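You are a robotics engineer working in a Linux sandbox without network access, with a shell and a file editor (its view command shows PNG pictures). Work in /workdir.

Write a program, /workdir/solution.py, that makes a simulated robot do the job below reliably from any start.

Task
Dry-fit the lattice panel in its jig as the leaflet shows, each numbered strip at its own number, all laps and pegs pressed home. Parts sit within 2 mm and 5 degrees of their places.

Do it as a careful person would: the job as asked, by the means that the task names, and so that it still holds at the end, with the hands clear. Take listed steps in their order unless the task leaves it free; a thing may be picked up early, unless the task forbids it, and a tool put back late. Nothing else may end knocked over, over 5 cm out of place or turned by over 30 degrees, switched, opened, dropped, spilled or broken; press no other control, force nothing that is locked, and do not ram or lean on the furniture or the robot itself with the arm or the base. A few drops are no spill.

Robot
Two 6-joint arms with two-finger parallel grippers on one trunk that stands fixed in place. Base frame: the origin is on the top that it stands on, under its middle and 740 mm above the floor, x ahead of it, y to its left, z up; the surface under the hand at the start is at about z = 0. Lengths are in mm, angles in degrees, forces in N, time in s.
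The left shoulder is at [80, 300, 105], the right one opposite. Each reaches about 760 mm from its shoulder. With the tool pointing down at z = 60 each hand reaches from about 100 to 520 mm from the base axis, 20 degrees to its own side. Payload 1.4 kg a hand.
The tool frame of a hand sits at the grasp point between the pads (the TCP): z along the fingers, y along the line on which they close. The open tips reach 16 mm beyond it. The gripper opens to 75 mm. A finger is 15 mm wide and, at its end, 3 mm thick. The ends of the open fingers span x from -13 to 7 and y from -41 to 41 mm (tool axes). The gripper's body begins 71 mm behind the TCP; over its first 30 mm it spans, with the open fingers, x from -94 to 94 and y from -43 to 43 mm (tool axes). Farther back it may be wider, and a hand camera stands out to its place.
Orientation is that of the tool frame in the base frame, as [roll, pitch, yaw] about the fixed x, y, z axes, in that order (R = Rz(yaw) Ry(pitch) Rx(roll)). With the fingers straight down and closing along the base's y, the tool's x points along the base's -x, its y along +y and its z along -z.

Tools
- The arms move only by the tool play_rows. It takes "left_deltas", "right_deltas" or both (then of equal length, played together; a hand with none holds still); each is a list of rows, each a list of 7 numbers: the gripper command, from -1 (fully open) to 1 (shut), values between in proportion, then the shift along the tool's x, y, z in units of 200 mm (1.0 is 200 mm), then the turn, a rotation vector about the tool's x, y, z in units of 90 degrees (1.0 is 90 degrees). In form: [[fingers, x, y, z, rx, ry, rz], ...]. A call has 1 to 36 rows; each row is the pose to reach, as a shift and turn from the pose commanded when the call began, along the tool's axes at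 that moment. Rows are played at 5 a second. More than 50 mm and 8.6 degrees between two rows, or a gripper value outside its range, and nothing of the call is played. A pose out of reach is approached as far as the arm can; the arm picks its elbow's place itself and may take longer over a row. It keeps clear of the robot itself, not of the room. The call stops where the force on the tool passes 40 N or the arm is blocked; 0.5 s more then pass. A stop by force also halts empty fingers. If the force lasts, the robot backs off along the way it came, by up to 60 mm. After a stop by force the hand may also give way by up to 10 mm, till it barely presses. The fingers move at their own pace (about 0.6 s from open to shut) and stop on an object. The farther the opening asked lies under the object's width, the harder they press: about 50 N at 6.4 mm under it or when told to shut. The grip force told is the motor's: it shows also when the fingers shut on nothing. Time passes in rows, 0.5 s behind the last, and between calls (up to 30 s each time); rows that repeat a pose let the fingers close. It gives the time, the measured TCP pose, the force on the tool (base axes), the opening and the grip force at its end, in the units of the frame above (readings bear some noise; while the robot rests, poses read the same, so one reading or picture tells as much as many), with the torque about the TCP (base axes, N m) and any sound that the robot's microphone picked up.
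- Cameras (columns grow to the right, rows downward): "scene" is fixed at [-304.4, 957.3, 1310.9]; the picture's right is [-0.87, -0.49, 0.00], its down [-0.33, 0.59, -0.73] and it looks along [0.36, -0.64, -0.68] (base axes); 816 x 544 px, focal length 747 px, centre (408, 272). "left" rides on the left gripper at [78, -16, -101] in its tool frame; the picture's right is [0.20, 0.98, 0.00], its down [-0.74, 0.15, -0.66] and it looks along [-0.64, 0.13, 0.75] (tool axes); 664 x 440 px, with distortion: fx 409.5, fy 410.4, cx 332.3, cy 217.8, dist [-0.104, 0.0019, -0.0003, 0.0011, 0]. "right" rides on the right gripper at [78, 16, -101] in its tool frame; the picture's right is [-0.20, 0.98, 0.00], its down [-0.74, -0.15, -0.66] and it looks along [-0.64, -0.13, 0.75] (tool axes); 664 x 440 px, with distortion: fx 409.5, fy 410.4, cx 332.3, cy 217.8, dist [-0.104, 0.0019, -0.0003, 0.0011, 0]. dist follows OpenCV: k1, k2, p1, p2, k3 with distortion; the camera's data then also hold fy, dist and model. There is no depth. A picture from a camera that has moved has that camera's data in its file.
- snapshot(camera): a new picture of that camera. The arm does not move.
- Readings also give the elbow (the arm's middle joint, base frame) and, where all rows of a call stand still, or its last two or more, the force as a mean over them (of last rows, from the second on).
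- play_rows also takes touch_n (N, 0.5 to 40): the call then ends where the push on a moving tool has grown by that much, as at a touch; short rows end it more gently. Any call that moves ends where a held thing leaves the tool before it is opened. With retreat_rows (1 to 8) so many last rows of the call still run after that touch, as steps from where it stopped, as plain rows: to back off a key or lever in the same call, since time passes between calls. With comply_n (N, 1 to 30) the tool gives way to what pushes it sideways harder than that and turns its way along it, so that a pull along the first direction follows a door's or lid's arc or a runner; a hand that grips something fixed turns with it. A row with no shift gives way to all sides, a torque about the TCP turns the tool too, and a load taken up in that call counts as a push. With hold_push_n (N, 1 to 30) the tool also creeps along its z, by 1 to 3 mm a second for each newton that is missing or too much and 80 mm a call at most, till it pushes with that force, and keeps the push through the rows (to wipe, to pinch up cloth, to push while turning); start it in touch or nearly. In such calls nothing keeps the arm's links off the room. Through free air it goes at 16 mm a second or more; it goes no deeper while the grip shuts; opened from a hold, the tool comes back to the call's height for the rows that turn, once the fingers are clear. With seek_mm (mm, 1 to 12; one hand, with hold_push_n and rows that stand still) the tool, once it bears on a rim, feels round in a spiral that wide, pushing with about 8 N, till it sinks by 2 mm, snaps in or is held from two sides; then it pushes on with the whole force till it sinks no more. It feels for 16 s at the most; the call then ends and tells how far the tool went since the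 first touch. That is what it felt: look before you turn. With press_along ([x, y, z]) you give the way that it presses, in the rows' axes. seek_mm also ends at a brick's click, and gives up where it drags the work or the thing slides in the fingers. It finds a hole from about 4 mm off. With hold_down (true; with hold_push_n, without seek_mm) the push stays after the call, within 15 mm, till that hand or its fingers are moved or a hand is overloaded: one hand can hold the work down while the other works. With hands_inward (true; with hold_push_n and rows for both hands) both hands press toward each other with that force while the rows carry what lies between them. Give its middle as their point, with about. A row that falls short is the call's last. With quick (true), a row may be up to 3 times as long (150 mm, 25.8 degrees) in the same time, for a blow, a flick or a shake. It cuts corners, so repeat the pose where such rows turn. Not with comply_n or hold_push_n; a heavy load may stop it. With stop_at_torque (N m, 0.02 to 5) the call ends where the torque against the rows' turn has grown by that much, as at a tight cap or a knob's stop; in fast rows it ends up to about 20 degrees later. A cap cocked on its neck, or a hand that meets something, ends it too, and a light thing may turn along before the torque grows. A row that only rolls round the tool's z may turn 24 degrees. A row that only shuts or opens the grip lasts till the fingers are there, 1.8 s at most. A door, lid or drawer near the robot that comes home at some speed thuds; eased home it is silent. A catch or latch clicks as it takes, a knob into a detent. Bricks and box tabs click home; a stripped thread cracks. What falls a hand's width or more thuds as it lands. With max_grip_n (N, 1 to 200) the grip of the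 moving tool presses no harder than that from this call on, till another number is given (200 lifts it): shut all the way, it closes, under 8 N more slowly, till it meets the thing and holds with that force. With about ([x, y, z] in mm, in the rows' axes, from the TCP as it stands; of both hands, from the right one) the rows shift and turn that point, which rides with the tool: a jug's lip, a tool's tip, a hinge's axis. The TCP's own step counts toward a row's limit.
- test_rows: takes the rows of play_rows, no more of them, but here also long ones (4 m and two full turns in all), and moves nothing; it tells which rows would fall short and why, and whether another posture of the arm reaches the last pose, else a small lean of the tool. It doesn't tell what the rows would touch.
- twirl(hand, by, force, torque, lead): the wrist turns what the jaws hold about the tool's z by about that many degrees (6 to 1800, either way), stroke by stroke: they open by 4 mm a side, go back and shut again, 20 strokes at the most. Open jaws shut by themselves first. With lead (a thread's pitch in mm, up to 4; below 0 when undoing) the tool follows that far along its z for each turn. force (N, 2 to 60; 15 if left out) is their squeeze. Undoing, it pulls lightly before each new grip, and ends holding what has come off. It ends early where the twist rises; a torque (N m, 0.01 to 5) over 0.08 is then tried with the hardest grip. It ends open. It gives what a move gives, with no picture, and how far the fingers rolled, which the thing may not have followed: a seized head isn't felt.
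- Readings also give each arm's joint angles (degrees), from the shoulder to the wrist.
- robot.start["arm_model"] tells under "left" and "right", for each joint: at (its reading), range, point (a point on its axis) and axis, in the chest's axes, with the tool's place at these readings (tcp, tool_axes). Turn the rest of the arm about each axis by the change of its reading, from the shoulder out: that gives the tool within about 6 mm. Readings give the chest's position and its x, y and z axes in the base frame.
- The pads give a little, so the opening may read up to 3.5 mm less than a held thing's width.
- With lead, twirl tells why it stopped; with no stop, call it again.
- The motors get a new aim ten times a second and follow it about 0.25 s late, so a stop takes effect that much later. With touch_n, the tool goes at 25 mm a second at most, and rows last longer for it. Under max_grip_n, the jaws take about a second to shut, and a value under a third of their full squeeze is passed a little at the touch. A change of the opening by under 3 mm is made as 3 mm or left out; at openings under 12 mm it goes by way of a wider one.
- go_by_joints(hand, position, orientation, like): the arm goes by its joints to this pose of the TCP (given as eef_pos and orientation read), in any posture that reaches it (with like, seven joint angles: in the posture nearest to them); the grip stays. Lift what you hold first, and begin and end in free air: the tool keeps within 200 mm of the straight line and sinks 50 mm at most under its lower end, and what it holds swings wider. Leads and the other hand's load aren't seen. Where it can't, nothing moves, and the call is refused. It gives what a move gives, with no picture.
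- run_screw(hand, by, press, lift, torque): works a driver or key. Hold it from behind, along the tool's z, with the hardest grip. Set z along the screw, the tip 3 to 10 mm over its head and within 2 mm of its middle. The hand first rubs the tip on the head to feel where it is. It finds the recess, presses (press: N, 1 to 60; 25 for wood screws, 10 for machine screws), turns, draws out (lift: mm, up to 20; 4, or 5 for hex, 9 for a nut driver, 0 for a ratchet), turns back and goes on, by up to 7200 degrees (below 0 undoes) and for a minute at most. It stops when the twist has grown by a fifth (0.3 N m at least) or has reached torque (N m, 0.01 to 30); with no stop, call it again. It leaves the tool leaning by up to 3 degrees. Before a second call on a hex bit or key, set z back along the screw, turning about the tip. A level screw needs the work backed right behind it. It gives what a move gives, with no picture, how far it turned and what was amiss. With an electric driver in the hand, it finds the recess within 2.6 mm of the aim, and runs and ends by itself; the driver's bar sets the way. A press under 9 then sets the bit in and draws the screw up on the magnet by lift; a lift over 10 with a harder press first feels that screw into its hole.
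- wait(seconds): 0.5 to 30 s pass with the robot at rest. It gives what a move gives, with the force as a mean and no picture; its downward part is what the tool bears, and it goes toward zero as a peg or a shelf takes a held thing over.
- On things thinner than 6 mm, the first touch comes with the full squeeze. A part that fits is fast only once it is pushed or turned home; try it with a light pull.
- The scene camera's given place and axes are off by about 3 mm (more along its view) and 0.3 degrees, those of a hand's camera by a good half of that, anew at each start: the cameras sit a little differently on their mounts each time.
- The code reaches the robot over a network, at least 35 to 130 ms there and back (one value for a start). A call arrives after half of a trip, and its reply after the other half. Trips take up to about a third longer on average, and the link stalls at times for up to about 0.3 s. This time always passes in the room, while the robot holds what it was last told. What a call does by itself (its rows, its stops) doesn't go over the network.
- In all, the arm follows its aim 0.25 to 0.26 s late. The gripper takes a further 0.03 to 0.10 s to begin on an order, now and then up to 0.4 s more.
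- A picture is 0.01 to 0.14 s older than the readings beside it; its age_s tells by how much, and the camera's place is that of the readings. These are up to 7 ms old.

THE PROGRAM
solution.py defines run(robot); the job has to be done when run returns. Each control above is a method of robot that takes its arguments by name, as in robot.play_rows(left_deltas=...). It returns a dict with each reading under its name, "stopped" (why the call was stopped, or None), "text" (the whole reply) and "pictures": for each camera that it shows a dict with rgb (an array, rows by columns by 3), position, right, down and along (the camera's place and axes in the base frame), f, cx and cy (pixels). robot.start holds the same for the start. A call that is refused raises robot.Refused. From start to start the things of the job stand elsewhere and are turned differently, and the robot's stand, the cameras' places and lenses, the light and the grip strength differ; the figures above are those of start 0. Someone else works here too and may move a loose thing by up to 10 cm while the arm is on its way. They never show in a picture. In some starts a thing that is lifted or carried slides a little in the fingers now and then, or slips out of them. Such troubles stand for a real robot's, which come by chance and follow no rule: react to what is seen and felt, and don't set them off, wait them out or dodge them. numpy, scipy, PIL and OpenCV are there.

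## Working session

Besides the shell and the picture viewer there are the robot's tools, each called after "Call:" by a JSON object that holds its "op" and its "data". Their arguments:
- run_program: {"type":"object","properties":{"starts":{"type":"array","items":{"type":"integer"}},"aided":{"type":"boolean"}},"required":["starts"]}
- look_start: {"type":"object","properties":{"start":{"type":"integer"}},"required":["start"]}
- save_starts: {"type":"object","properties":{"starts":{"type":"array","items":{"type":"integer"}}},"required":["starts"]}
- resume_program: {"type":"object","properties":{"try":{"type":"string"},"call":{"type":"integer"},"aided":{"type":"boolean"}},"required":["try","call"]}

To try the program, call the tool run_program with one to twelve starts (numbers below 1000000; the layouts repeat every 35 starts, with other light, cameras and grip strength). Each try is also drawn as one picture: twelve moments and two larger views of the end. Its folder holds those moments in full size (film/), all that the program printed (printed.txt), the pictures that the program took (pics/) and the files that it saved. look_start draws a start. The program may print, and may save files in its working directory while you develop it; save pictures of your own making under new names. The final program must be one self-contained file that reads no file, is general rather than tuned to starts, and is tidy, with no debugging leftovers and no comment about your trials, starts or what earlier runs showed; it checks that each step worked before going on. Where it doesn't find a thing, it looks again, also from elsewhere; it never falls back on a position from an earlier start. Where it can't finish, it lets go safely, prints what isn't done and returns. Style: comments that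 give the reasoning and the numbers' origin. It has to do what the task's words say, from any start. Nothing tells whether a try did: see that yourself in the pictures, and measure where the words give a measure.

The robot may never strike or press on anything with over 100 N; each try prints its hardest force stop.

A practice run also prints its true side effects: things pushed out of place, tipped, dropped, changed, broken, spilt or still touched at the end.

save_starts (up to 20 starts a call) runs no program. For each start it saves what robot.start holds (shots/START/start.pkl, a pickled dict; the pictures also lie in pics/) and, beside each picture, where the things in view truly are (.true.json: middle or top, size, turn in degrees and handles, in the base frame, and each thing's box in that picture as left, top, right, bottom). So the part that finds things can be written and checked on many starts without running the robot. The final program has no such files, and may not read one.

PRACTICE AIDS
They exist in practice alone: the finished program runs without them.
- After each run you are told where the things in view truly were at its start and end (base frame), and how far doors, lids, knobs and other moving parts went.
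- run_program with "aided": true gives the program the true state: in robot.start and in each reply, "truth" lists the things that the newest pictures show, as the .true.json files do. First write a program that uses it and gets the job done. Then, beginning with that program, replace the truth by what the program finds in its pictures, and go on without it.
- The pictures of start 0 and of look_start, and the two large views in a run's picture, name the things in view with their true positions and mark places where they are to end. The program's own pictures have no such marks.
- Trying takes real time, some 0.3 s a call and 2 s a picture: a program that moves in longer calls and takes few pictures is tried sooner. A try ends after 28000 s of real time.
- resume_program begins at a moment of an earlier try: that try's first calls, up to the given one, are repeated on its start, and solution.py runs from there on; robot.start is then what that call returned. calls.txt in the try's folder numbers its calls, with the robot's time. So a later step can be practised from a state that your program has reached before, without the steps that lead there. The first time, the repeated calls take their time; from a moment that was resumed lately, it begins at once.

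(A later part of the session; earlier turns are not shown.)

Call:
{"op": "run_program", "data": {"starts": [100,101,102,103,104,105,106,107,108,109,110,111]}}

```text
start 100: the program ran to its end; ended at 1318 s after 693 calls; force stops 0; side effects: none; picture: runs/038_start100/film.png
truly, at the start (base frame, mm): frame stile middle [351.0, -280.0, 8.0], turned -1.0 degrees; frame rail middle [317.0, -521.0, 8.0], turned -97.0 degrees; frame stile middle [356.0, -348.0, 8.0], turned 1.0 degrees; frame rail middle [610.0, -463.0, 8.0], turned 140.0 degrees; numbered cross strip middle [44.0, 94.0, 9.0], turned -10.0 degrees; numbered cross strip middle [253.0, 255.0, 16.0], turned -90.0 degrees; numbered cross strip middle [294.0, 255.0, 16.0], turned -90.0 degrees; numbered cross strip middle [335.0, 255.0, 16.0], turned -90.0 degrees; numbered cross strip middle [376.0, 255.0, 16.0], turned -90.0 degrees; numbered cross strip middle [421.0, 176.0, 9.0], turned 177.0 degrees; numbered cross strip middle [458.0, 255.0, 16.0], turned -90.0 degrees; long notched strip middle [461.0, -35.0, 16.0], turned -90.0 degrees; long notched strip middle [499.0, -35.0, 16.0], turned -90.0 degrees; corner peg middle [357.0, 370.0, 23.0], turned -90.0 degrees; corner peg middle [402.0, 370.0, 23.0], turned -90.0 degrees; leaflet middle [624.0, -35.0, 133.0], turned -90.0 degrees
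truly, at the end (base frame, mm): frame stile middle [377.0, -35.0, 20.0], turned 90.0 degrees; frame rail middle [310.0, -192.0, 20.0], turned 0.0 degrees; frame stile middle [243.0, -35.0, 20.0], turned -90.0 degrees; frame rail middle [310.0, 122.0, 20.0], turned 180.0 degrees; numbered cross strip middle [310.0, -35.0, 21.0], turned 0.0 degrees; numbered cross strip middle [310.0, 73.0, 21.0], turned 0.0 degrees; numbered cross strip middle [310.0, -107.0, 21.0], turned 0.0 degrees; numbered cross strip middle [310.0, 1.0, 21.0], turned 0.0 degrees; numbered cross strip middle [310.0, -143.0, 21.0], turned 0.0 degrees; numbered cross strip middle [310.0, 37.0, 21.0], turned 180.0 degrees; numbered cross strip middle [310.0, -71.0, 21.0], turned 0.0 degrees; long notched strip middle [328.0, -35.0, 21.0], turned -90.0 degrees; long notched strip middle [292.0, -34.0, 21.0], turned -90.0 degrees; corner peg middle [377.0, 122.0, 30.0], turned -130.0 degrees; corner peg middle [243.0, -192.0, 30.0], turned 160.0 degrees; corner peg middle [377.0, -192.0, 30.0], turned -119.0 degrees
The panel is fitted.

start 101: the program ran to its end; ended at 1444 s after 734 calls; force stops 0; side effects: none; picture: runs/038_start101/film.png
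truly, at the start (base frame, mm): frame stile middle [360.0, -380.0, 8.0], turned 0.0 degrees; frame rail middle [88.0, -468.0, 8.0], turned -3.0 degrees; frame stile middle [512.0, -479.0, 8.0], turned -1.0 degrees; frame rail middle [250.0, -621.0, 8.0], turned 154.0 degrees; numbered cross strip middle [76.0, 87.0, 9.0], turned 102.0 degrees; numbered cross strip middle [253.0, 155.0, 16.0], turned -90.0 degrees; numbered cross strip middle [294.0, 155.0, 16.0], turned -90.0 degrees; numbered cross strip middle [335.0, 155.0, 16.0], turned -90.0 degrees; numbered cross strip middle [376.0, 155.0, 16.0], turned -90.0 degrees; numbered cross strip middle [417.0, 155.0, 16.0], turned -90.0 degrees; numbered cross strip middle [458.0, 155.0, 16.0], turned -90.0 degrees; long notched strip middle [461.0, -135.0, 16.0], turned -90.0 degrees; long notched strip middle [499.0, -135.0, 16.0], turned -90.0 degrees; corner peg middle [267.0, 270.0, 23.0], turned -90.0 degrees; corner peg middle [312.0, 270.0, 23.0], turned -90.0 degrees; corner peg middle [357.0, 270.0, 23.0], turned -90.0 degrees
truly, at the end (base frame, mm): frame stile middle [377.0, -135.0, 20.0], turned 90.0 degrees; frame rail middle [309.0, -292.0, 20.0], turned 0.0 degrees; frame stile middle [243.0, -135.0, 20.0], turned -90.0 degrees; frame rail middle [309.0, 22.0, 20.0], turned 180.0 degrees; numbered cross strip middle [309.0, -136.0, 21.0], turned 0.0 degrees; numbered cross strip middle [309.0, -28.0, 21.0], turned 0.0 degrees; numbered cross strip middle [309.0, -100.0, 21.0], turned 0.0 degrees; numbered cross strip middle [309.0, -64.0, 21.0], turned 0.0 degrees; long notched strip middle [328.0, -135.0, 21.0], turned -90.0 degrees; long notched strip middle [291.0, -136.0, 21.0], turned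 -90.0 degrees; corner peg middle [242.0, 22.0, 30.0], turned -140.0 degrees; hold-down arm middle [255.0, 538.0, 16.0], turned -90.0 degrees; star knob middle [360.0, 528.0, 12.0], turned -90.0 degrees; star knob middle [435.0, 528.0, 12.0], turned -90.0 degrees; star knob middle [435.0, 603.0, 12.0], turned -90.0 degrees
Setback: something is in the way of the stile.
The panel is fitted.

start 102: the program ran to its end; ended at 1429 s after 725 calls; force stops 0; side effects: none; picture: runs/038_start102/film.png
truly, at the start (base frame, mm): frame stile middle [417.0, -342.0, 8.0], turned 5.0 degrees; frame rail middle [122.0, -510.0, 8.0], turned 74.0 degrees; frame stile middle [515.0, -416.0, 8.0], turned -179.0 degrees; frame rail middle [308.0, -493.0, 8.0], turned -17.0 degrees; numbered cross strip middle [122.0, 205.0, 9.0], turned -89.0 degrees; numbered cross strip middle [253.0, 205.0, 16.0], turned -90.0 degrees; numbered cross strip middle [294.0, 205.0, 16.0], turned -90.0 degrees; numbered cross strip middle [335.0, 205.0, 16.0], turned -90.0 degrees; numbered cross strip middle [376.0, 205.0, 16.0], turned -90.0 degrees; numbered cross strip middle [417.0, 205.0, 16.0], turned -90.0 degrees; numbered cross strip middle [458.0, 205.0, 16.0], turned -90.0 degrees; long notched strip middle [434.0, -140.0, 9.0], turned -89.0 degrees; long notched strip middle [499.0, -85.0, 16.0], turned -90.0 degrees; corner peg middle [267.0, 320.0, 23.0], turned -90.0 degrees; corner peg middle [312.0, 320.0, 23.0], turned -90.0 degrees; corner peg middle [357.0, 320.0, 23.0], turned -90.0 degrees
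truly, at the end (base frame, mm): frame stile middle [377.0, -85.0, 20.0], turned 90.0 degrees; frame rail middle [309.0, 72.0, 20.0], turned 180.0 degrees; frame stile middle [243.0, -85.0, 20.0], turned -90.0 degrees; frame rail middle [310.0, -242.0, 20.0], turned 0.0 degrees; numbered cross strip middle [309.0, -85.0, 21.0], turned 180.0 degrees; numbered cross strip middle [309.0, 23.0, 21.0], turned 0.0 degrees; numbered cross strip middle [309.0, -157.0, 21.0], turned 0.0 degrees; numbered cross strip middle [309.0, -49.0, 21.0], turned 0.0 degrees; numbered cross strip middle [310.0, -193.0, 21.0], turned 180.0 degrees; numbered cross strip middle [309.0, -13.0, 21.0], turned 0.0 degrees; numbered cross strip middle [309.0, -121.0, 21.0], turned 0.0 degrees; long notched strip middle [292.0, -85.0, 21.0], turned -90.0 degrees; long notched strip middle [327.0, -85.0, 21.0], turned -90.0 degrees; corner peg middle [242.0, 72.0, 30.0], turned -40.0 degrees; corner peg middle [376.0, -242.0, 30.0], turned 116.0 degrees; corner peg middle [377.0, 72.0, 30.0], turned -130.0 degrees
Setback: stopped in row 7 (left hand): the held thing left the tool; the commanded pose is now the measured one.
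The panel is fitted.

start 103: the program ran to its end; ended at 1471 s after 768 calls; force stops 0; side effects: none; picture: runs/038_start103/film.png
truly, at the start (base frame, mm): frame stile middle [244.0, -125.0, 8.0], turned 173.0 degrees; frame rail middle [345.0, -339.0, 8.0], turned -3.0 degrees; frame stile middle [303.0, -202.0, 8.0], turned 2.0 degrees; frame rail middle [415.0, -283.0, 8.0], turned -1.0 degrees; numbered cross strip middle [135.0, 340.0, 9.0], turned 95.0 degrees; numbered cross strip middle [253.0, 405.0, 16.0], turned -90.0 degrees; numbered cross strip middle [294.0, 405.0, 16.0], turned -90.0 degrees; numbered cross strip middle [335.0, 405.0, 16.0], turned -90.0 degrees; numbered cross strip middle [376.0, 405.0, 16.0], turned -90.0 degrees; numbered cross strip middle [417.0, 405.0, 16.0], turned -90.0 degrees; numbered cross strip middle [458.0, 405.0, 16.0], turned -90.0 degrees; long notched strip middle [461.0, 115.0, 16.0], turned -90.0 degrees; long notched strip middle [499.0, 115.0, 16.0], turned -90.0 degrees; corner peg middle [267.0, 520.0, 23.0], turned -90.0 degrees; corner peg middle [312.0, 520.0, 23.0], turned -90.0 degrees; corner peg middle [357.0, 520.0, 23.0], turned -90.0 degrees
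truly, at the end (base frame, mm): frame stile middle [377.0, 115.0, 20.0], turned 90.0 degrees; frame rail middle [310.0, -42.0, 20.0], turned 0.0 degrees; frame stile middle [243.0, 115.0, 20.0], turned -90.0 degrees; frame rail middle [310.0, 272.0, 20.0], turned -180.0 degrees; numbered cross strip middle [310.0, 115.0, 21.0], turned 0.0 degrees; numbered cross strip middle [310.0, 223.0, 21.0], turned -180.0 degrees; numbered cross strip middle [310.0, 43.0, 21.0], turned -180.0 degrees; numbered cross strip middle [310.0, 151.0, 21.0], turned -180.0 degrees; numbered cross strip middle [310.0, 7.0, 21.0], turned -180.0 degrees; numbered cross strip middle [310.0, 187.0, 21.0], turned -180.0 degrees; numbered cross strip middle [310.0, 79.0, 21.0], turned -180.0 degrees; long notched strip middle [328.0, 115.0, 21.0], turned -90.0 degrees; long notched strip middle [292.0, 115.0, 21.0], turned -90.0 degrees; corner peg middle [377.0, -43.0, 30.0], turned 178.0 degrees; corner peg middle [243.0, -42.0, 30.0], turned 171.0 degrees; corner peg middle [377.0, 272.0, 30.0], turned -139.0 degrees
Setback: the left arm fell short of its aim.
The panel is fitted.

start 104: the program ran to its end; ended at 1625 s after 794 calls; force stops 0; side effects: none; picture: runs/038_start104/film.png
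truly, at the start (base frame, mm): frame stile middle [360.0, -330.0, 8.0], turned 0.0 degrees; frame rail middle [178.0, -456.0, 8.0], turned -103.0 degrees; frame stile middle [462.0, -584.0, 8.0], turned -164.0 degrees; frame rail middle [443.0, -429.0, 8.0], turned -171.0 degrees; numbered cross strip middle [120.0, 55.0, 9.0], turned 159.0 degrees; numbered cross strip middle [253.0, 205.0, 16.0], turned -90.0 degrees; numbered cross strip middle [294.0, 205.0, 16.0], turned -90.0 degrees; numbered cross strip middle [335.0, 205.0, 16.0], turned -90.0 degrees; numbered cross strip middle [376.0, 205.0, 16.0], turned -90.0 degrees; numbered cross strip middle [417.0, 205.0, 16.0], turned -90.0 degrees; numbered cross strip middle [458.0, 205.0, 16.0], turned -90.0 degrees; long notched strip middle [461.0, -85.0, 16.0], turned -90.0 degrees; long notched strip middle [499.0, -85.0, 16.0], turned -90.0 degrees; corner peg middle [267.0, 320.0, 23.0], turned -90.0 degrees; corner peg middle [312.0, 320.0, 23.0], turned -90.0 degrees; corner peg middle [357.0, 320.0, 23.0], turned -90.0 degrees
truly, at the end (base frame, mm): frame stile middle [377.0, -85.0, 20.0], turned 90.0 degrees; frame rail middle [310.0, -242.0, 20.0], turned 0.0 degrees; frame stile middle [243.0, -85.0, 20.0], turned -90.0 degrees; frame rail middle [310.0, 72.0, 20.0], turned 180.0 degrees; numbered cross strip middle [310.0, -85.0, 21.0], turned -180.0 degrees; numbered cross strip middle [310.0, 23.0, 21.0], turned 0.0 degrees; numbered cross strip middle [310.0, -157.0, 21.0], turned 0.0 degrees; numbered cross strip middle [310.0, -49.0, 21.0], turned 0.0 degrees; numbered cross strip middle [310.0, -193.0, 21.0], turned -180.0 degrees; numbered cross strip middle [310.0, -13.0, 21.0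], turned 0.0 degrees; numbered cross strip middle [310.0, -121.0, 21.0], turned 0.0 degrees; long notched strip middle [328.0, -85.0, 21.0], turned -90.0 degrees; long notched strip middle [292.0, -85.0, 21.0], turned -90.0 degrees; hold-down arm middle [255.0, 588.0, 16.0], turned -90.0 degrees; star knob middle [360.0, 578.0, 12.0], turned -90.0 degrees; hold-down arm middle [255.0, 648.0, 16.0], turned -90.0 degrees
Setback: stopped in row 7 (right hand): the held thing left the tool; the commanded pose is now the measured one.
Setback: stopped in row 35 (right hand): the held thing left the tool; the commanded pose is now the measured one.
Setback: stopped in row 4 (right hand): the held thing left the tool; the commanded pose is now the measured one.
Setback: stopped in row 10 (right hand): the held thing left the tool; the commanded pose is now the measured one.
Setback: stopped in row 16 (right hand): the held thing left the tool; the commanded pose is now the measured one.
The panel is fitted.

start 105: the program ran to its end; ended at 1827 s after 940 calls; force stops 0; side effects: none; picture: runs/038_start105/film.png
truly, at the start (base frame, mm): frame stile middle [369.0, -467.0, 8.0], turned 3.0 degrees; frame rail middle [231.0, -585.0, 8.0], turned 168.0 degrees; frame stile middle [518.0, -535.0, 8.0], turned 0.0 degrees; frame rail middle [445.0, -674.0, 8.0], turned -120.0 degrees; numbered cross strip middle [96.0, 164.0, 9.0], turned 19.0 degrees; numbered cross strip middle [253.0, 105.0, 16.0], turned -90.0 degrees; numbered cross strip middle [294.0, 105.0, 16.0], turned -90.0 degrees; numbered cross strip middle [335.0, 105.0, 16.0], turned -90.0 degrees; numbered cross strip middle [376.0, 105.0, 16.0], turned -90.0 degrees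; numbered cross strip middle [434.0, 194.0, 9.0], turned 174.0 degrees; numbered cross strip middle [458.0, 105.0, 16.0], turned -90.0 degrees; long notched strip middle [461.0, -185.0, 16.0], turned -90.0 degrees; long notched strip middle [499.0, -185.0, 16.0], turned -90.0 degrees; corner peg middle [267.0, 220.0, 23.0], turned -90.0 degrees; corner peg middle [312.0, 220.0, 23.0], turned -90.0 degrees; corner peg middle [357.0, 220.0, 23.0], turned -90.0 degrees
truly, at the end (base frame, mm): frame stile middle [377.0, -185.0, 20.0], turned 90.0 degrees; frame rail middle [310.0, -342.0, 20.0], turned 0.0 degrees; frame stile middle [243.0, -185.0, 20.0], turned -90.0 degrees; frame rail middle [310.0, -28.0, 20.0], turned 180.0 degrees; numbered cross strip middle [310.0, -185.0, 21.0], turned 180.0 degrees; numbered cross strip middle [310.0, -77.0, 21.0], turned 180.0 degrees; numbered cross strip middle [310.0, -257.0, 21.0], turned 180.0 degrees; numbered cross strip middle [310.0, -149.0, 21.0], turned 180.0 degrees; numbered cross strip middle [310.0, -293.0, 21.0], turned 180.0 degrees; numbered cross strip middle [310.0, -113.0, 21.0], turned 180.0 degrees; numbered cross strip middle [310.0, -221.0, 21.0], turned 180.0 degrees; long notched strip middle [328.0, -185.0, 21.0], turned -90.0 degrees; long notched strip middle [292.0, -185.0, 21.0], turned -90.0 degrees; corner peg middle [377.0, -342.0, 30.0], turned -144.0 degrees; corner peg middle [243.0, -342.0, 30.0], turned 150.0 degrees; corner peg middle [376.0, -29.0, 30.0], turned -121.0 degrees
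Setback: stopped in row 5 (right hand): the held thing left the tool; the commanded pose is now the measured one.
Trying again, as the rail has caught on a stile.
Setback: stopped in row 15 (left hand): the held thing left the tool; the commanded pose is now the measured one.
Setback: the fingers did not close on the peg.
Setback: the other hand did not get hold of the peg.
Setback: the other hand did not get hold of the peg.
The panel is fitted.

start 106: the program ran to its end; ended at 1383 s after 727 calls; force stops 0; side effects: none; picture: runs/038_start106/film.png
truly, at the start (base frame, mm): frame stile middle [321.0, -109.0, 8.0], turned -1.0 degrees; frame rail middle [284.0, -330.0, 8.0], turned 71.0 degrees; frame stile middle [358.0, -179.0, 8.0], turned 2.0 degrees; frame rail middle [463.0, -299.0, 8.0], turned 35.0 degrees; numbered cross strip middle [139.0, 462.0, 9.0], turned -165.0 degrees; numbered cross strip middle [253.0, 405.0, 16.0], turned -90.0 degrees; numbered cross strip middle [294.0, 405.0, 16.0], turned -90.0 degrees; numbered cross strip middle [335.0, 405.0, 16.0], turned -90.0 degrees; numbered cross strip middle [376.0, 405.0, 16.0], turned -90.0 degrees; numbered cross strip middle [417.0, 405.0, 16.0], turned -90.0 degrees; numbered cross strip middle [458.0, 405.0, 16.0], turned -90.0 degrees; long notched strip middle [461.0, 115.0, 16.0], turned -90.0 degrees; long notched strip middle [499.0, 115.0, 16.0], turned -90.0 degrees; corner peg middle [267.0, 520.0, 23.0], turned -90.0 degrees; corner peg middle [312.0, 520.0, 23.0], turned -90.0 degrees; corner peg middle [357.0, 520.0, 23.0], turned -90.0 degrees
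truly, at the end (base frame, mm): frame stile middle [243.0, 115.0, 20.0], turned -90.0 degrees; frame rail middle [309.0, -42.0, 20.0], turned 0.0 degrees; frame stile middle [377.0, 115.0, 20.0], turned 90.0 degrees; frame rail middle [310.0, 272.0, 20.0], turned -180.0 degrees; numbered cross strip middle [310.0, 115.0, 21.0], turned -180.0 degrees; numbered cross strip middle [310.0, 223.0, 21.0], turned -180.0 degrees; numbered cross strip middle [310.0, 43.0, 21.0], turned -180.0 degrees; numbered cross strip middle [310.0, 151.0, 21.0], turned -180.0 degrees; numbered cross strip middle [309.0, 7.0, 21.0], turned -180.0 degrees; numbered cross strip middle [310.0, 187.0, 21.0], turned -180.0 degrees; numbered cross strip middle [310.0, 79.0, 21.0], turned -180.0 degrees; long notched strip middle [328.0, 116.0, 21.0], turned -90.0 degrees; long notched strip middle [292.0, 115.0, 21.0], turned -90.0 degrees; corner peg middle [376.0, -42.0, 30.0], turned -179.0 degrees; corner peg middle [242.0, -42.0, 30.0], turned 172.0 degrees; corner peg middle [377.0, 272.0, 30.0], turned -130.0 degrees
The panel is fitted.

start 107: the program ran to its end; ended at 1266 s after 683 calls; force stops 0; side effects: none; picture: runs/038_start107/film.png
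truly, at the start (base frame, mm): frame stile middle [250.0, -419.0, 8.0], turned 1.0 degrees; frame rail middle [316.0, -583.0, 8.0], turned 27.0 degrees; frame stile middle [372.0, -472.0, 8.0], turned 0.0 degrees; frame rail middle [567.0, -577.0, 8.0], turned -131.0 degrees; numbered cross strip middle [128.0, 120.0, 9.0], turned -46.0 degrees; numbered cross strip middle [253.0, 105.0, 16.0], turned -90.0 degrees; numbered cross strip middle [294.0, 105.0, 16.0], turned -90.0 degrees; numbered cross strip middle [335.0, 105.0, 16.0], turned -90.0 degrees; numbered cross strip middle [376.0, 105.0, 16.0], turned -90.0 degrees; numbered cross strip middle [417.0, 105.0, 16.0], turned -90.0 degrees; numbered cross strip middle [458.0, 105.0, 16.0], turned -90.0 degrees; long notched strip middle [461.0, -185.0, 16.0], turned -90.0 degrees; long notched strip middle [499.0, -185.0, 16.0], turned -90.0 degrees; corner peg middle [267.0, 220.0, 23.0], turned -90.0 degrees; corner peg middle [312.0, 220.0, 23.0], turned -90.0 degrees; corner peg middle [357.0, 220.0, 23.0], turned -90.0 degrees
truly, at the end (base frame, mm): frame stile middle [377.0, -185.0, 20.0], turned 90.0 degrees; frame rail middle [310.0, -342.0, 20.0], turned 0.0 degrees; frame stile middle [243.0, -185.0, 20.0], turned -90.0 degrees; frame rail middle [310.0, -28.0, 20.0], turned 180.0 degrees; numbered cross strip middle [310.0, -186.0, 21.0], turned -180.0 degrees; numbered cross strip middle [310.0, -78.0, 21.0], turned -180.0 degrees; numbered cross strip middle [310.0, -258.0, 21.0], turned -180.0 degrees; numbered cross strip middle [310.0, -150.0, 21.0], turned -180.0 degrees; numbered cross strip middle [310.0, -294.0, 21.0], turned -180.0 degrees; numbered cross strip middle [310.0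, -114.0, 21.0], turned 0.0 degrees; numbered cross strip middle [310.0, -222.0, 21.0], turned -180.0 degrees; long notched strip middle [328.0, -185.0, 21.0], turned -90.0 degrees; long notched strip middle [292.0, -186.0, 21.0], turned -90.0 degrees; corner peg middle [376.0, -342.0, 30.0], turned -144.0 degrees; corner peg middle [242.0, -342.0, 30.0], turned 149.0 degrees; corner peg middle [243.0, -28.0, 30.0], turned -139.0 degrees
Trying again, as the rail has caught on a stile.
The panel is fitted.

start 108: the program ran to its end; ended at 1604 s after 822 calls; force stops 0; side effects: none; picture: runs/038_start108/film.png
truly, at the start (base frame, mm): frame stile middle [321.0, -219.0, 8.0], turned -5.0 degrees; frame rail middle [352.0, -410.0, 8.0], turned 60.0 degrees; frame stile middle [346.0, -291.0, 8.0], turned -2.0 degrees; frame rail middle [513.0, -419.0, 8.0], turned -45.0 degrees; numbered cross strip middle [147.0, 181.0, 9.0], turned -69.0 degrees; numbered cross strip middle [253.0, 305.0, 16.0], turned -90.0 degrees; numbered cross strip middle [310.0, 222.0, 9.0], turned 6.0 degrees; numbered cross strip middle [335.0, 305.0, 16.0], turned -90.0 degrees; numbered cross strip middle [376.0, 305.0, 16.0], turned -90.0 degrees; numbered cross strip middle [417.0, 305.0, 16.0], turned -90.0 degrees; numbered cross strip middle [458.0, 305.0, 16.0], turned -90.0 degrees; long notched strip middle [461.0, 15.0, 16.0], turned -90.0 degrees; long notched strip middle [499.0, 15.0, 16.0], turned -90.0 degrees; corner peg middle [267.0, 420.0, 23.0], turned -90.0 degrees; corner peg middle [312.0, 420.0, 23.0], turned -90.0 degrees; corner peg middle [357.0, 420.0, 23.0], turned -90.0 degrees
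truly, at the end (base frame, mm): frame stile middle [243.0, 15.0, 20.0], turned -90.0 degrees; frame rail middle [310.0, -142.0, 20.0], turned 0.0 degrees; frame stile middle [377.0, 15.0, 20.0], turned 90.0 degrees; frame rail middle [310.0, 172.0, 20.0], turned -180.0 degrees; numbered cross strip middle [310.0, 15.0, 21.0], turned 0.0 degrees; numbered cross strip middle [310.0, 123.0, 21.0], turned -180.0 degrees; numbered cross strip middle [310.0, -57.0, 21.0], turned 0.0 degrees; numbered cross strip middle [310.0, 51.0, 21.0], turned 0.0 degrees; numbered cross strip middle [310.0, -93.0, 21.0], turned -180.0 degrees; numbered cross strip middle [310.0, 87.0, 21.0], turned 0.0 degrees; numbered cross strip middle [310.0, -21.0, 21.0], turned -180.0 degrees; long notched strip middle [328.0, 15.0, 21.0], turned -90.0 degrees; long notched strip middle [292.0, 15.0, 21.0], turned -90.0 degrees; corner peg middle [243.0, 172.0, 30.0], turned -150.0 degrees; corner peg middle [377.0, 173.0, 30.0], turned -141.0 degrees; corner peg middle [243.0, -142.0, 30.0], turned -178.0 degrees
The panel is fitted.

start 109: the program ran to its end; ended at 1570 s after 803 calls; force stops 0; side effects: none; picture: runs/038_start109/film.png
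truly, at the start (base frame, mm): frame stile middle [170.0, -106.0, 8.0], turned -2.0 degrees; frame rail middle [228.0, -333.0, 8.0], turned 129.0 degrees; frame stile middle [298.0, -176.0, 8.0], turned -176.0 degrees; frame rail middle [381.0, -292.0, 8.0], turned 137.0 degrees; numbered cross strip middle [126.0, 455.0, 9.0], turned 129.0 degrees; numbered cross strip middle [253.0, 405.0, 16.0], turned -90.0 degrees; numbered cross strip middle [294.0, 405.0, 16.0], turned -90.0 degrees; numbered cross strip middle [335.0, 405.0, 16.0], turned -90.0 degrees; numbered cross strip middle [376.0, 405.0, 16.0], turned -90.0 degrees; numbered cross strip middle [417.0, 405.0, 16.0], turned -90.0 degrees; numbered cross strip middle [590.0, 442.0, 9.0], turned -89.0 degrees; long notched strip middle [461.0, 115.0, 16.0], turned -90.0 degrees; long notched strip middle [499.0, 115.0, 16.0], turned -90.0 degrees; corner peg middle [267.0, 520.0, 23.0], turned -90.0 degrees; corner peg middle [312.0, 520.0, 23.0], turned -90.0 degrees; corner peg middle [357.0, 520.0, 23.0], turned -90.0 degrees
truly, at the end (base frame, mm): frame stile middle [377.0, 115.0, 20.0], turned 90.0 degrees; frame rail middle [310.0, -42.0, 20.0], turned 0.0 degrees; frame stile middle [243.0, 115.0, 20.0], turned -90.0 degrees; frame rail middle [310.0, 272.0, 20.0], turned -180.0 degrees; numbered cross strip middle [310.0, 115.0, 21.0], turned 0.0 degrees; numbered cross strip middle [310.0, 223.0, 21.0], turned -180.0 degrees; numbered cross strip middle [310.0, 43.0, 21.0], turned -180.0 degrees; numbered cross strip middle [310.0, 151.0, 21.0], turned -180.0 degrees; numbered cross strip middle [310.0, 7.0, 21.0], turned -180.0 degrees; numbered cross strip middle [310.0, 187.0,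 21.0], turned -180.0 degrees; numbered cross strip middle [310.0, 79.0, 21.0], turned 0.0 degrees; long notched strip middle [328.0, 115.0, 21.0], turned -90.0 degrees; long notched strip middle [292.0, 115.0, 21.0], turned -90.0 degrees; corner peg middle [376.0, -42.0, 30.0], turned 169.0 degrees; corner peg middle [243.0, 272.0, 30.0], turned -110.0 degrees
Setback: the stile is not where it was.
The panel is fitted.

start 110: the program ran to its end; ended at 1438 s after 737 calls; force stops 0; side effects: none; picture: runs/038_start110/film.png
truly, at the start (base frame, mm): frame stile middle [247.0, -68.0, 8.0], turned -4.0 degrees; frame rail middle [263.0, -264.0, 8.0], turned -179.0 degrees; frame stile middle [195.0, -154.0, 8.0], turned 4.0 degrees; frame rail middle [429.0, -311.0, 8.0], turned 126.0 degrees; numbered cross strip middle [-18.0, 485.0, 9.0], turned 52.0 degrees; numbered cross strip middle [203.0, 455.0, 16.0], turned -90.0 degrees; numbered cross strip middle [244.0, 455.0, 16.0], turned -90.0 degrees; numbered cross strip middle [285.0, 455.0, 16.0], turned -90.0 degrees; numbered cross strip middle [315.0, 538.0, 9.0], turned 173.0 degrees; numbered cross strip middle [367.0, 455.0, 16.0], turned -90.0 degrees; numbered cross strip middle [408.0, 455.0, 16.0], turned -90.0 degrees; long notched strip middle [411.0, 165.0, 16.0], turned -90.0 degrees; long notched strip middle [449.0, 165.0, 16.0], turned -90.0 degrees; corner peg middle [217.0, 570.0, 23.0], turned -90.0 degrees; corner peg middle [262.0, 570.0, 23.0], turned -90.0 degrees; corner peg middle [307.0, 570.0, 23.0], turned -90.0 degrees
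truly, at the end (base frame, mm): frame stile middle [327.0, 165.0, 20.0], turned 90.0 degrees; frame rail middle [260.0, 8.0, 20.0], turned 0.0 degrees; frame stile middle [193.0, 165.0, 20.0], turned -90.0 degrees; frame rail middle [260.0, 322.0, 20.0], turned 180.0 degrees; numbered cross strip middle [260.0, 165.0, 21.0], turned 0.0 degrees; numbered cross strip middle [260.0, 273.0, 21.0], turned 180.0 degrees; numbered cross strip middle [260.0, 93.0, 21.0], turned 180.0 degrees; numbered cross strip middle [260.0, 201.0, 21.0], turned 180.0 degrees; numbered cross strip middle [260.0, 57.0, 21.0], turned 180.0 degrees; numbered cross strip middle [260.0, 237.0, 21.0], turned 180.0 degrees; numbered cross strip middle [260.0, 129.0, 21.0], turned 180.0 degrees; long notched strip middle [278.0, 165.0, 21.0], turned -90.0 degrees; long notched strip middle [242.0, 166.0, 21.0], turned -90.0 degrees; corner peg middle [327.0, 8.0, 30.0], turned 160.0 degrees; corner peg middle [327.0, 322.0, 30.0], turned -142.0 degrees; corner peg middle [192.0, 323.0, 30.0], turned -90.0 degrees
Setback: stopped in row 5 (left hand): the held thing left the tool; the commanded pose is now the measured one.
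Trying again, as the rail has caught on a stile.
The panel is fitted.

start 111: the program ran to its end; ended at 230 s after 77 calls; force stops 0; side effects: none; picture: runs/038_start111/film.png
truly, at the start (base frame, mm): frame stile middle [188.0, -460.0, 8.0], turned 4.0 degrees; frame rail middle [121.0, -664.0, 8.0], turned -22.0 degrees; frame stile middle [241.0, -563.0, 8.0], turned -4.0 degrees; numbered cross strip middle [-132.0, -62.0, 9.0], turned 142.0 degrees; numbered cross strip middle [103.0, 55.0, 16.0], turned -90.0 degrees; numbered cross strip middle [144.0, 55.0, 16.0], turned -90.0 degrees; numbered cross strip middle [185.0, 55.0, 16.0], turned -90.0 degrees; numbered cross strip middle [226.0, 55.0, 16.0], turned -90.0 degrees; numbered cross strip middle [267.0, 55.0, 16.0], turned -90.0 degrees; numbered cross strip middle [308.0, 55.0, 16.0], turned -90.0 degrees; long notched strip middle [311.0, -235.0, 16.0], turned -90.0 degrees; long notched strip middle [349.0, -235.0, 16.0], turned -90.0 degrees; corner peg middle [117.0, 170.0, 23.0], turned -90.0 degrees; corner peg middle [162.0, 170.0, 23.0], turned -90.0 degrees; corner peg middle [207.0, 170.0, 23.0], turned -90.0 degrees; corner peg middle [252.0, 170.0, 23.0], turned -90.0 degrees
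truly, at the end (base frame, mm): frame stile middle [188.0, -460.0, 8.0], turned 4.0 degrees; frame rail middle [121.0, -664.0, 8.0], turned -22.0 degrees; frame stile middle [241.0, -563.0, 8.0], turned -4.0 degrees; frame rail middle [332.0, -698.0, 8.0], turned -156.0 degrees; numbered cross strip middle [-132.0, -62.0, 9.0], turned 142.0 degrees; numbered cross strip middle [103.0, 55.0, 16.0], turned -90.0 degrees; numbered cross strip middle [144.0, 55.0, 16.0], turned -90.0 degrees; numbered cross strip middle [185.0, 55.0, 16.0], turned -90.0 degrees; numbered cross strip middle [226.0, 55.0, 16.0], turned -90.0 degrees; numbered cross strip middle [267.0, 55.0, 16.0], turned -90.0 degrees; numbered cross strip middle [308.0, 55.0, 16.0], turned -90.0 degrees; long notched strip middle [311.0, -235.0, 16.0], turned -90.0 degrees; long notched strip middle [349.0, -235.0, 16.0], turned -90.0 degrees; corner peg middle [117.0, 170.0, 23.0], turned -90.0 degrees; corner peg middle [162.0, 170.0, 23.0], turned -90.0 degrees; corner peg middle [207.0, 170.0, 23.0], turned -90.0 degrees
Giving up: an arm's foot stands in the place of the near stile.
Not done: stile (far), stile (near), rail (right), rail (left), peg (far right), peg (near right), peg (far left), peg (near left), cross strip (1), cross strip (2), cross strip (3), cross strip (4), cross strip (5), cross strip (6), cross strip (7), long strip (far), long strip (near).
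```

```bash
cd /workdir; cat dev/pegs.py; OMP_NUM_THREADS=1 python3 dev/pegs.py 038; ls runs/038_start104; df -h . | tail -1
```

```text
# usage: pegs.py RUN -> tmp/a.png : for each start the 4 pegs in the latest picture that shows them, with the nominal top marked
exec(open('/workdir/dev/lib.py').read())
def pic(f):
    p=json.load(open(f[:-3]+'json')); p['rgb']=cv2.imread(f)[...,::-1].copy(); return View(p)
ims=[]
for d in sorted(glob.glob('/workdir/runs/%s_*'%sys.argv[1]),key=lambda d:int(d.split('start')[1])):
    fs=sorted(glob.glob(d+'/pics/*.png'),key=lambda f:int(os.path.basename(f).split('_')[0]))
    hands=[f for f in fs if 'scene' not in f and '/000_' not in f]
    if len(hands)<60: continue
    base=inv(find_jig(pic([f for f in fs if 'scene' in f][1])))
    roots={s:shift(60,300*k,105) for s,k in SIDES.items()}
    cal={s:Calibration(base@roots[s],MOUNTS[s]) for s in SIDES}
    frame=[(st.kind.shape,T) for st in STEPS[:2] for T in st.places.values()]
    pegs=[(PEG.shape,T) for T in CORNERS]
    def anchor(f,marks,others):
        s='left' if 'left' in f else 'right'; v=pic(f); c=cal[s]
        q=joints(inv(roots[s])@v.told@inv(MOUNTS[s])); cam,doubt=c.expect(q,np.zeros(6)); v.camera=cam
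        v.hand=[(gripper_shape(12),cam@inv(c.mount))]
        fit=Fit(v,marks,others+[LEAFLET]+v.hand,cam,doubt*(4 if len(c.sightings)>1 else 1))
        if fit.share>.45 and fit.count>(80 if c.sightings else 200):
            v.camera=cam@inv(twist(fit.x)); c.learn(q,np.zeros(6),v.camera,fit.information); return v
    for f in hands[:12]: anchor(f,FIXTURE,STOCK)
    best={}
    for age,f in enumerate(hands[::-1][:60]):
        if len(best)==4 and min(b[0] for b in best.values())>.9-age/100: break
        v=anchor(f,FIXTURE+frame,pegs)
        if v is None: continue
        for k,T in enumerate(CORNERS):
            P=apply(T,[(0,0,16),(0,0,35),(0,0,45),(9,9,35),(-9,-9,35),(9,-9,35),(-9,9,35)]); xy,dep=v.project(P)
            if not v.inside(xy,8).all() or dep.min()<50 or (cast(v.camera,v.hand,xy)[0]<dep).any(): continue
            px=v.pixel(xy); q=norm(px[1]-px[0])/19
            if q-age/60>best.get(k,(-9,))[0]: best[k]=(q-age/60,v,os.path.basename(f)[:3])
    for k,T in enumerate(CORNERS):
        im=np.zeros((170,150,3),'u1')
        if k in best:
            _,v,n=best[k]; c=T[:3,3]+(0,0,27); z=c-v.camera[:3,3]; z/=norm(z); x=np.cross(z,(0,0,1)); x/=norm(x); y=np.cross(z,x)
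            S=4.5; u,w=np.meshgrid((np.arange(150)-75)/S,(np.arange(170)-85)/S)
            im=np.ascontiguousarray(v.sample(v.rgb,v.project(c+u[...,None]*x+w[...,None]*y)[0])[...,::-1])
            im=(im*200/np.percentile(im,98)).clip(0,255).astype('u1')
            eye=v.camera[:3,3]; D=norm(c-eye)
            for p in (T[:3,3]+(0,0,35),):
                r=(p-eye); r=r*D/(r@z); yy=int(round(85+r@y*S))
                cv2.line(im,(30,yy),(48,yy),(0,255,0)); cv2.line(im,(102,yy),(120,yy),(0,255,0))
            cv2.putText(im,'%s #%s'%(d.split('start')[1],n),(2,12),0,.42,(255,255,255))
        ims.append(im)
mont(ims,8)
calls.txt
film
film.png
pics
printed.txt
solution.py
/dev/vda        252G  5.5G   76G   7% /
```

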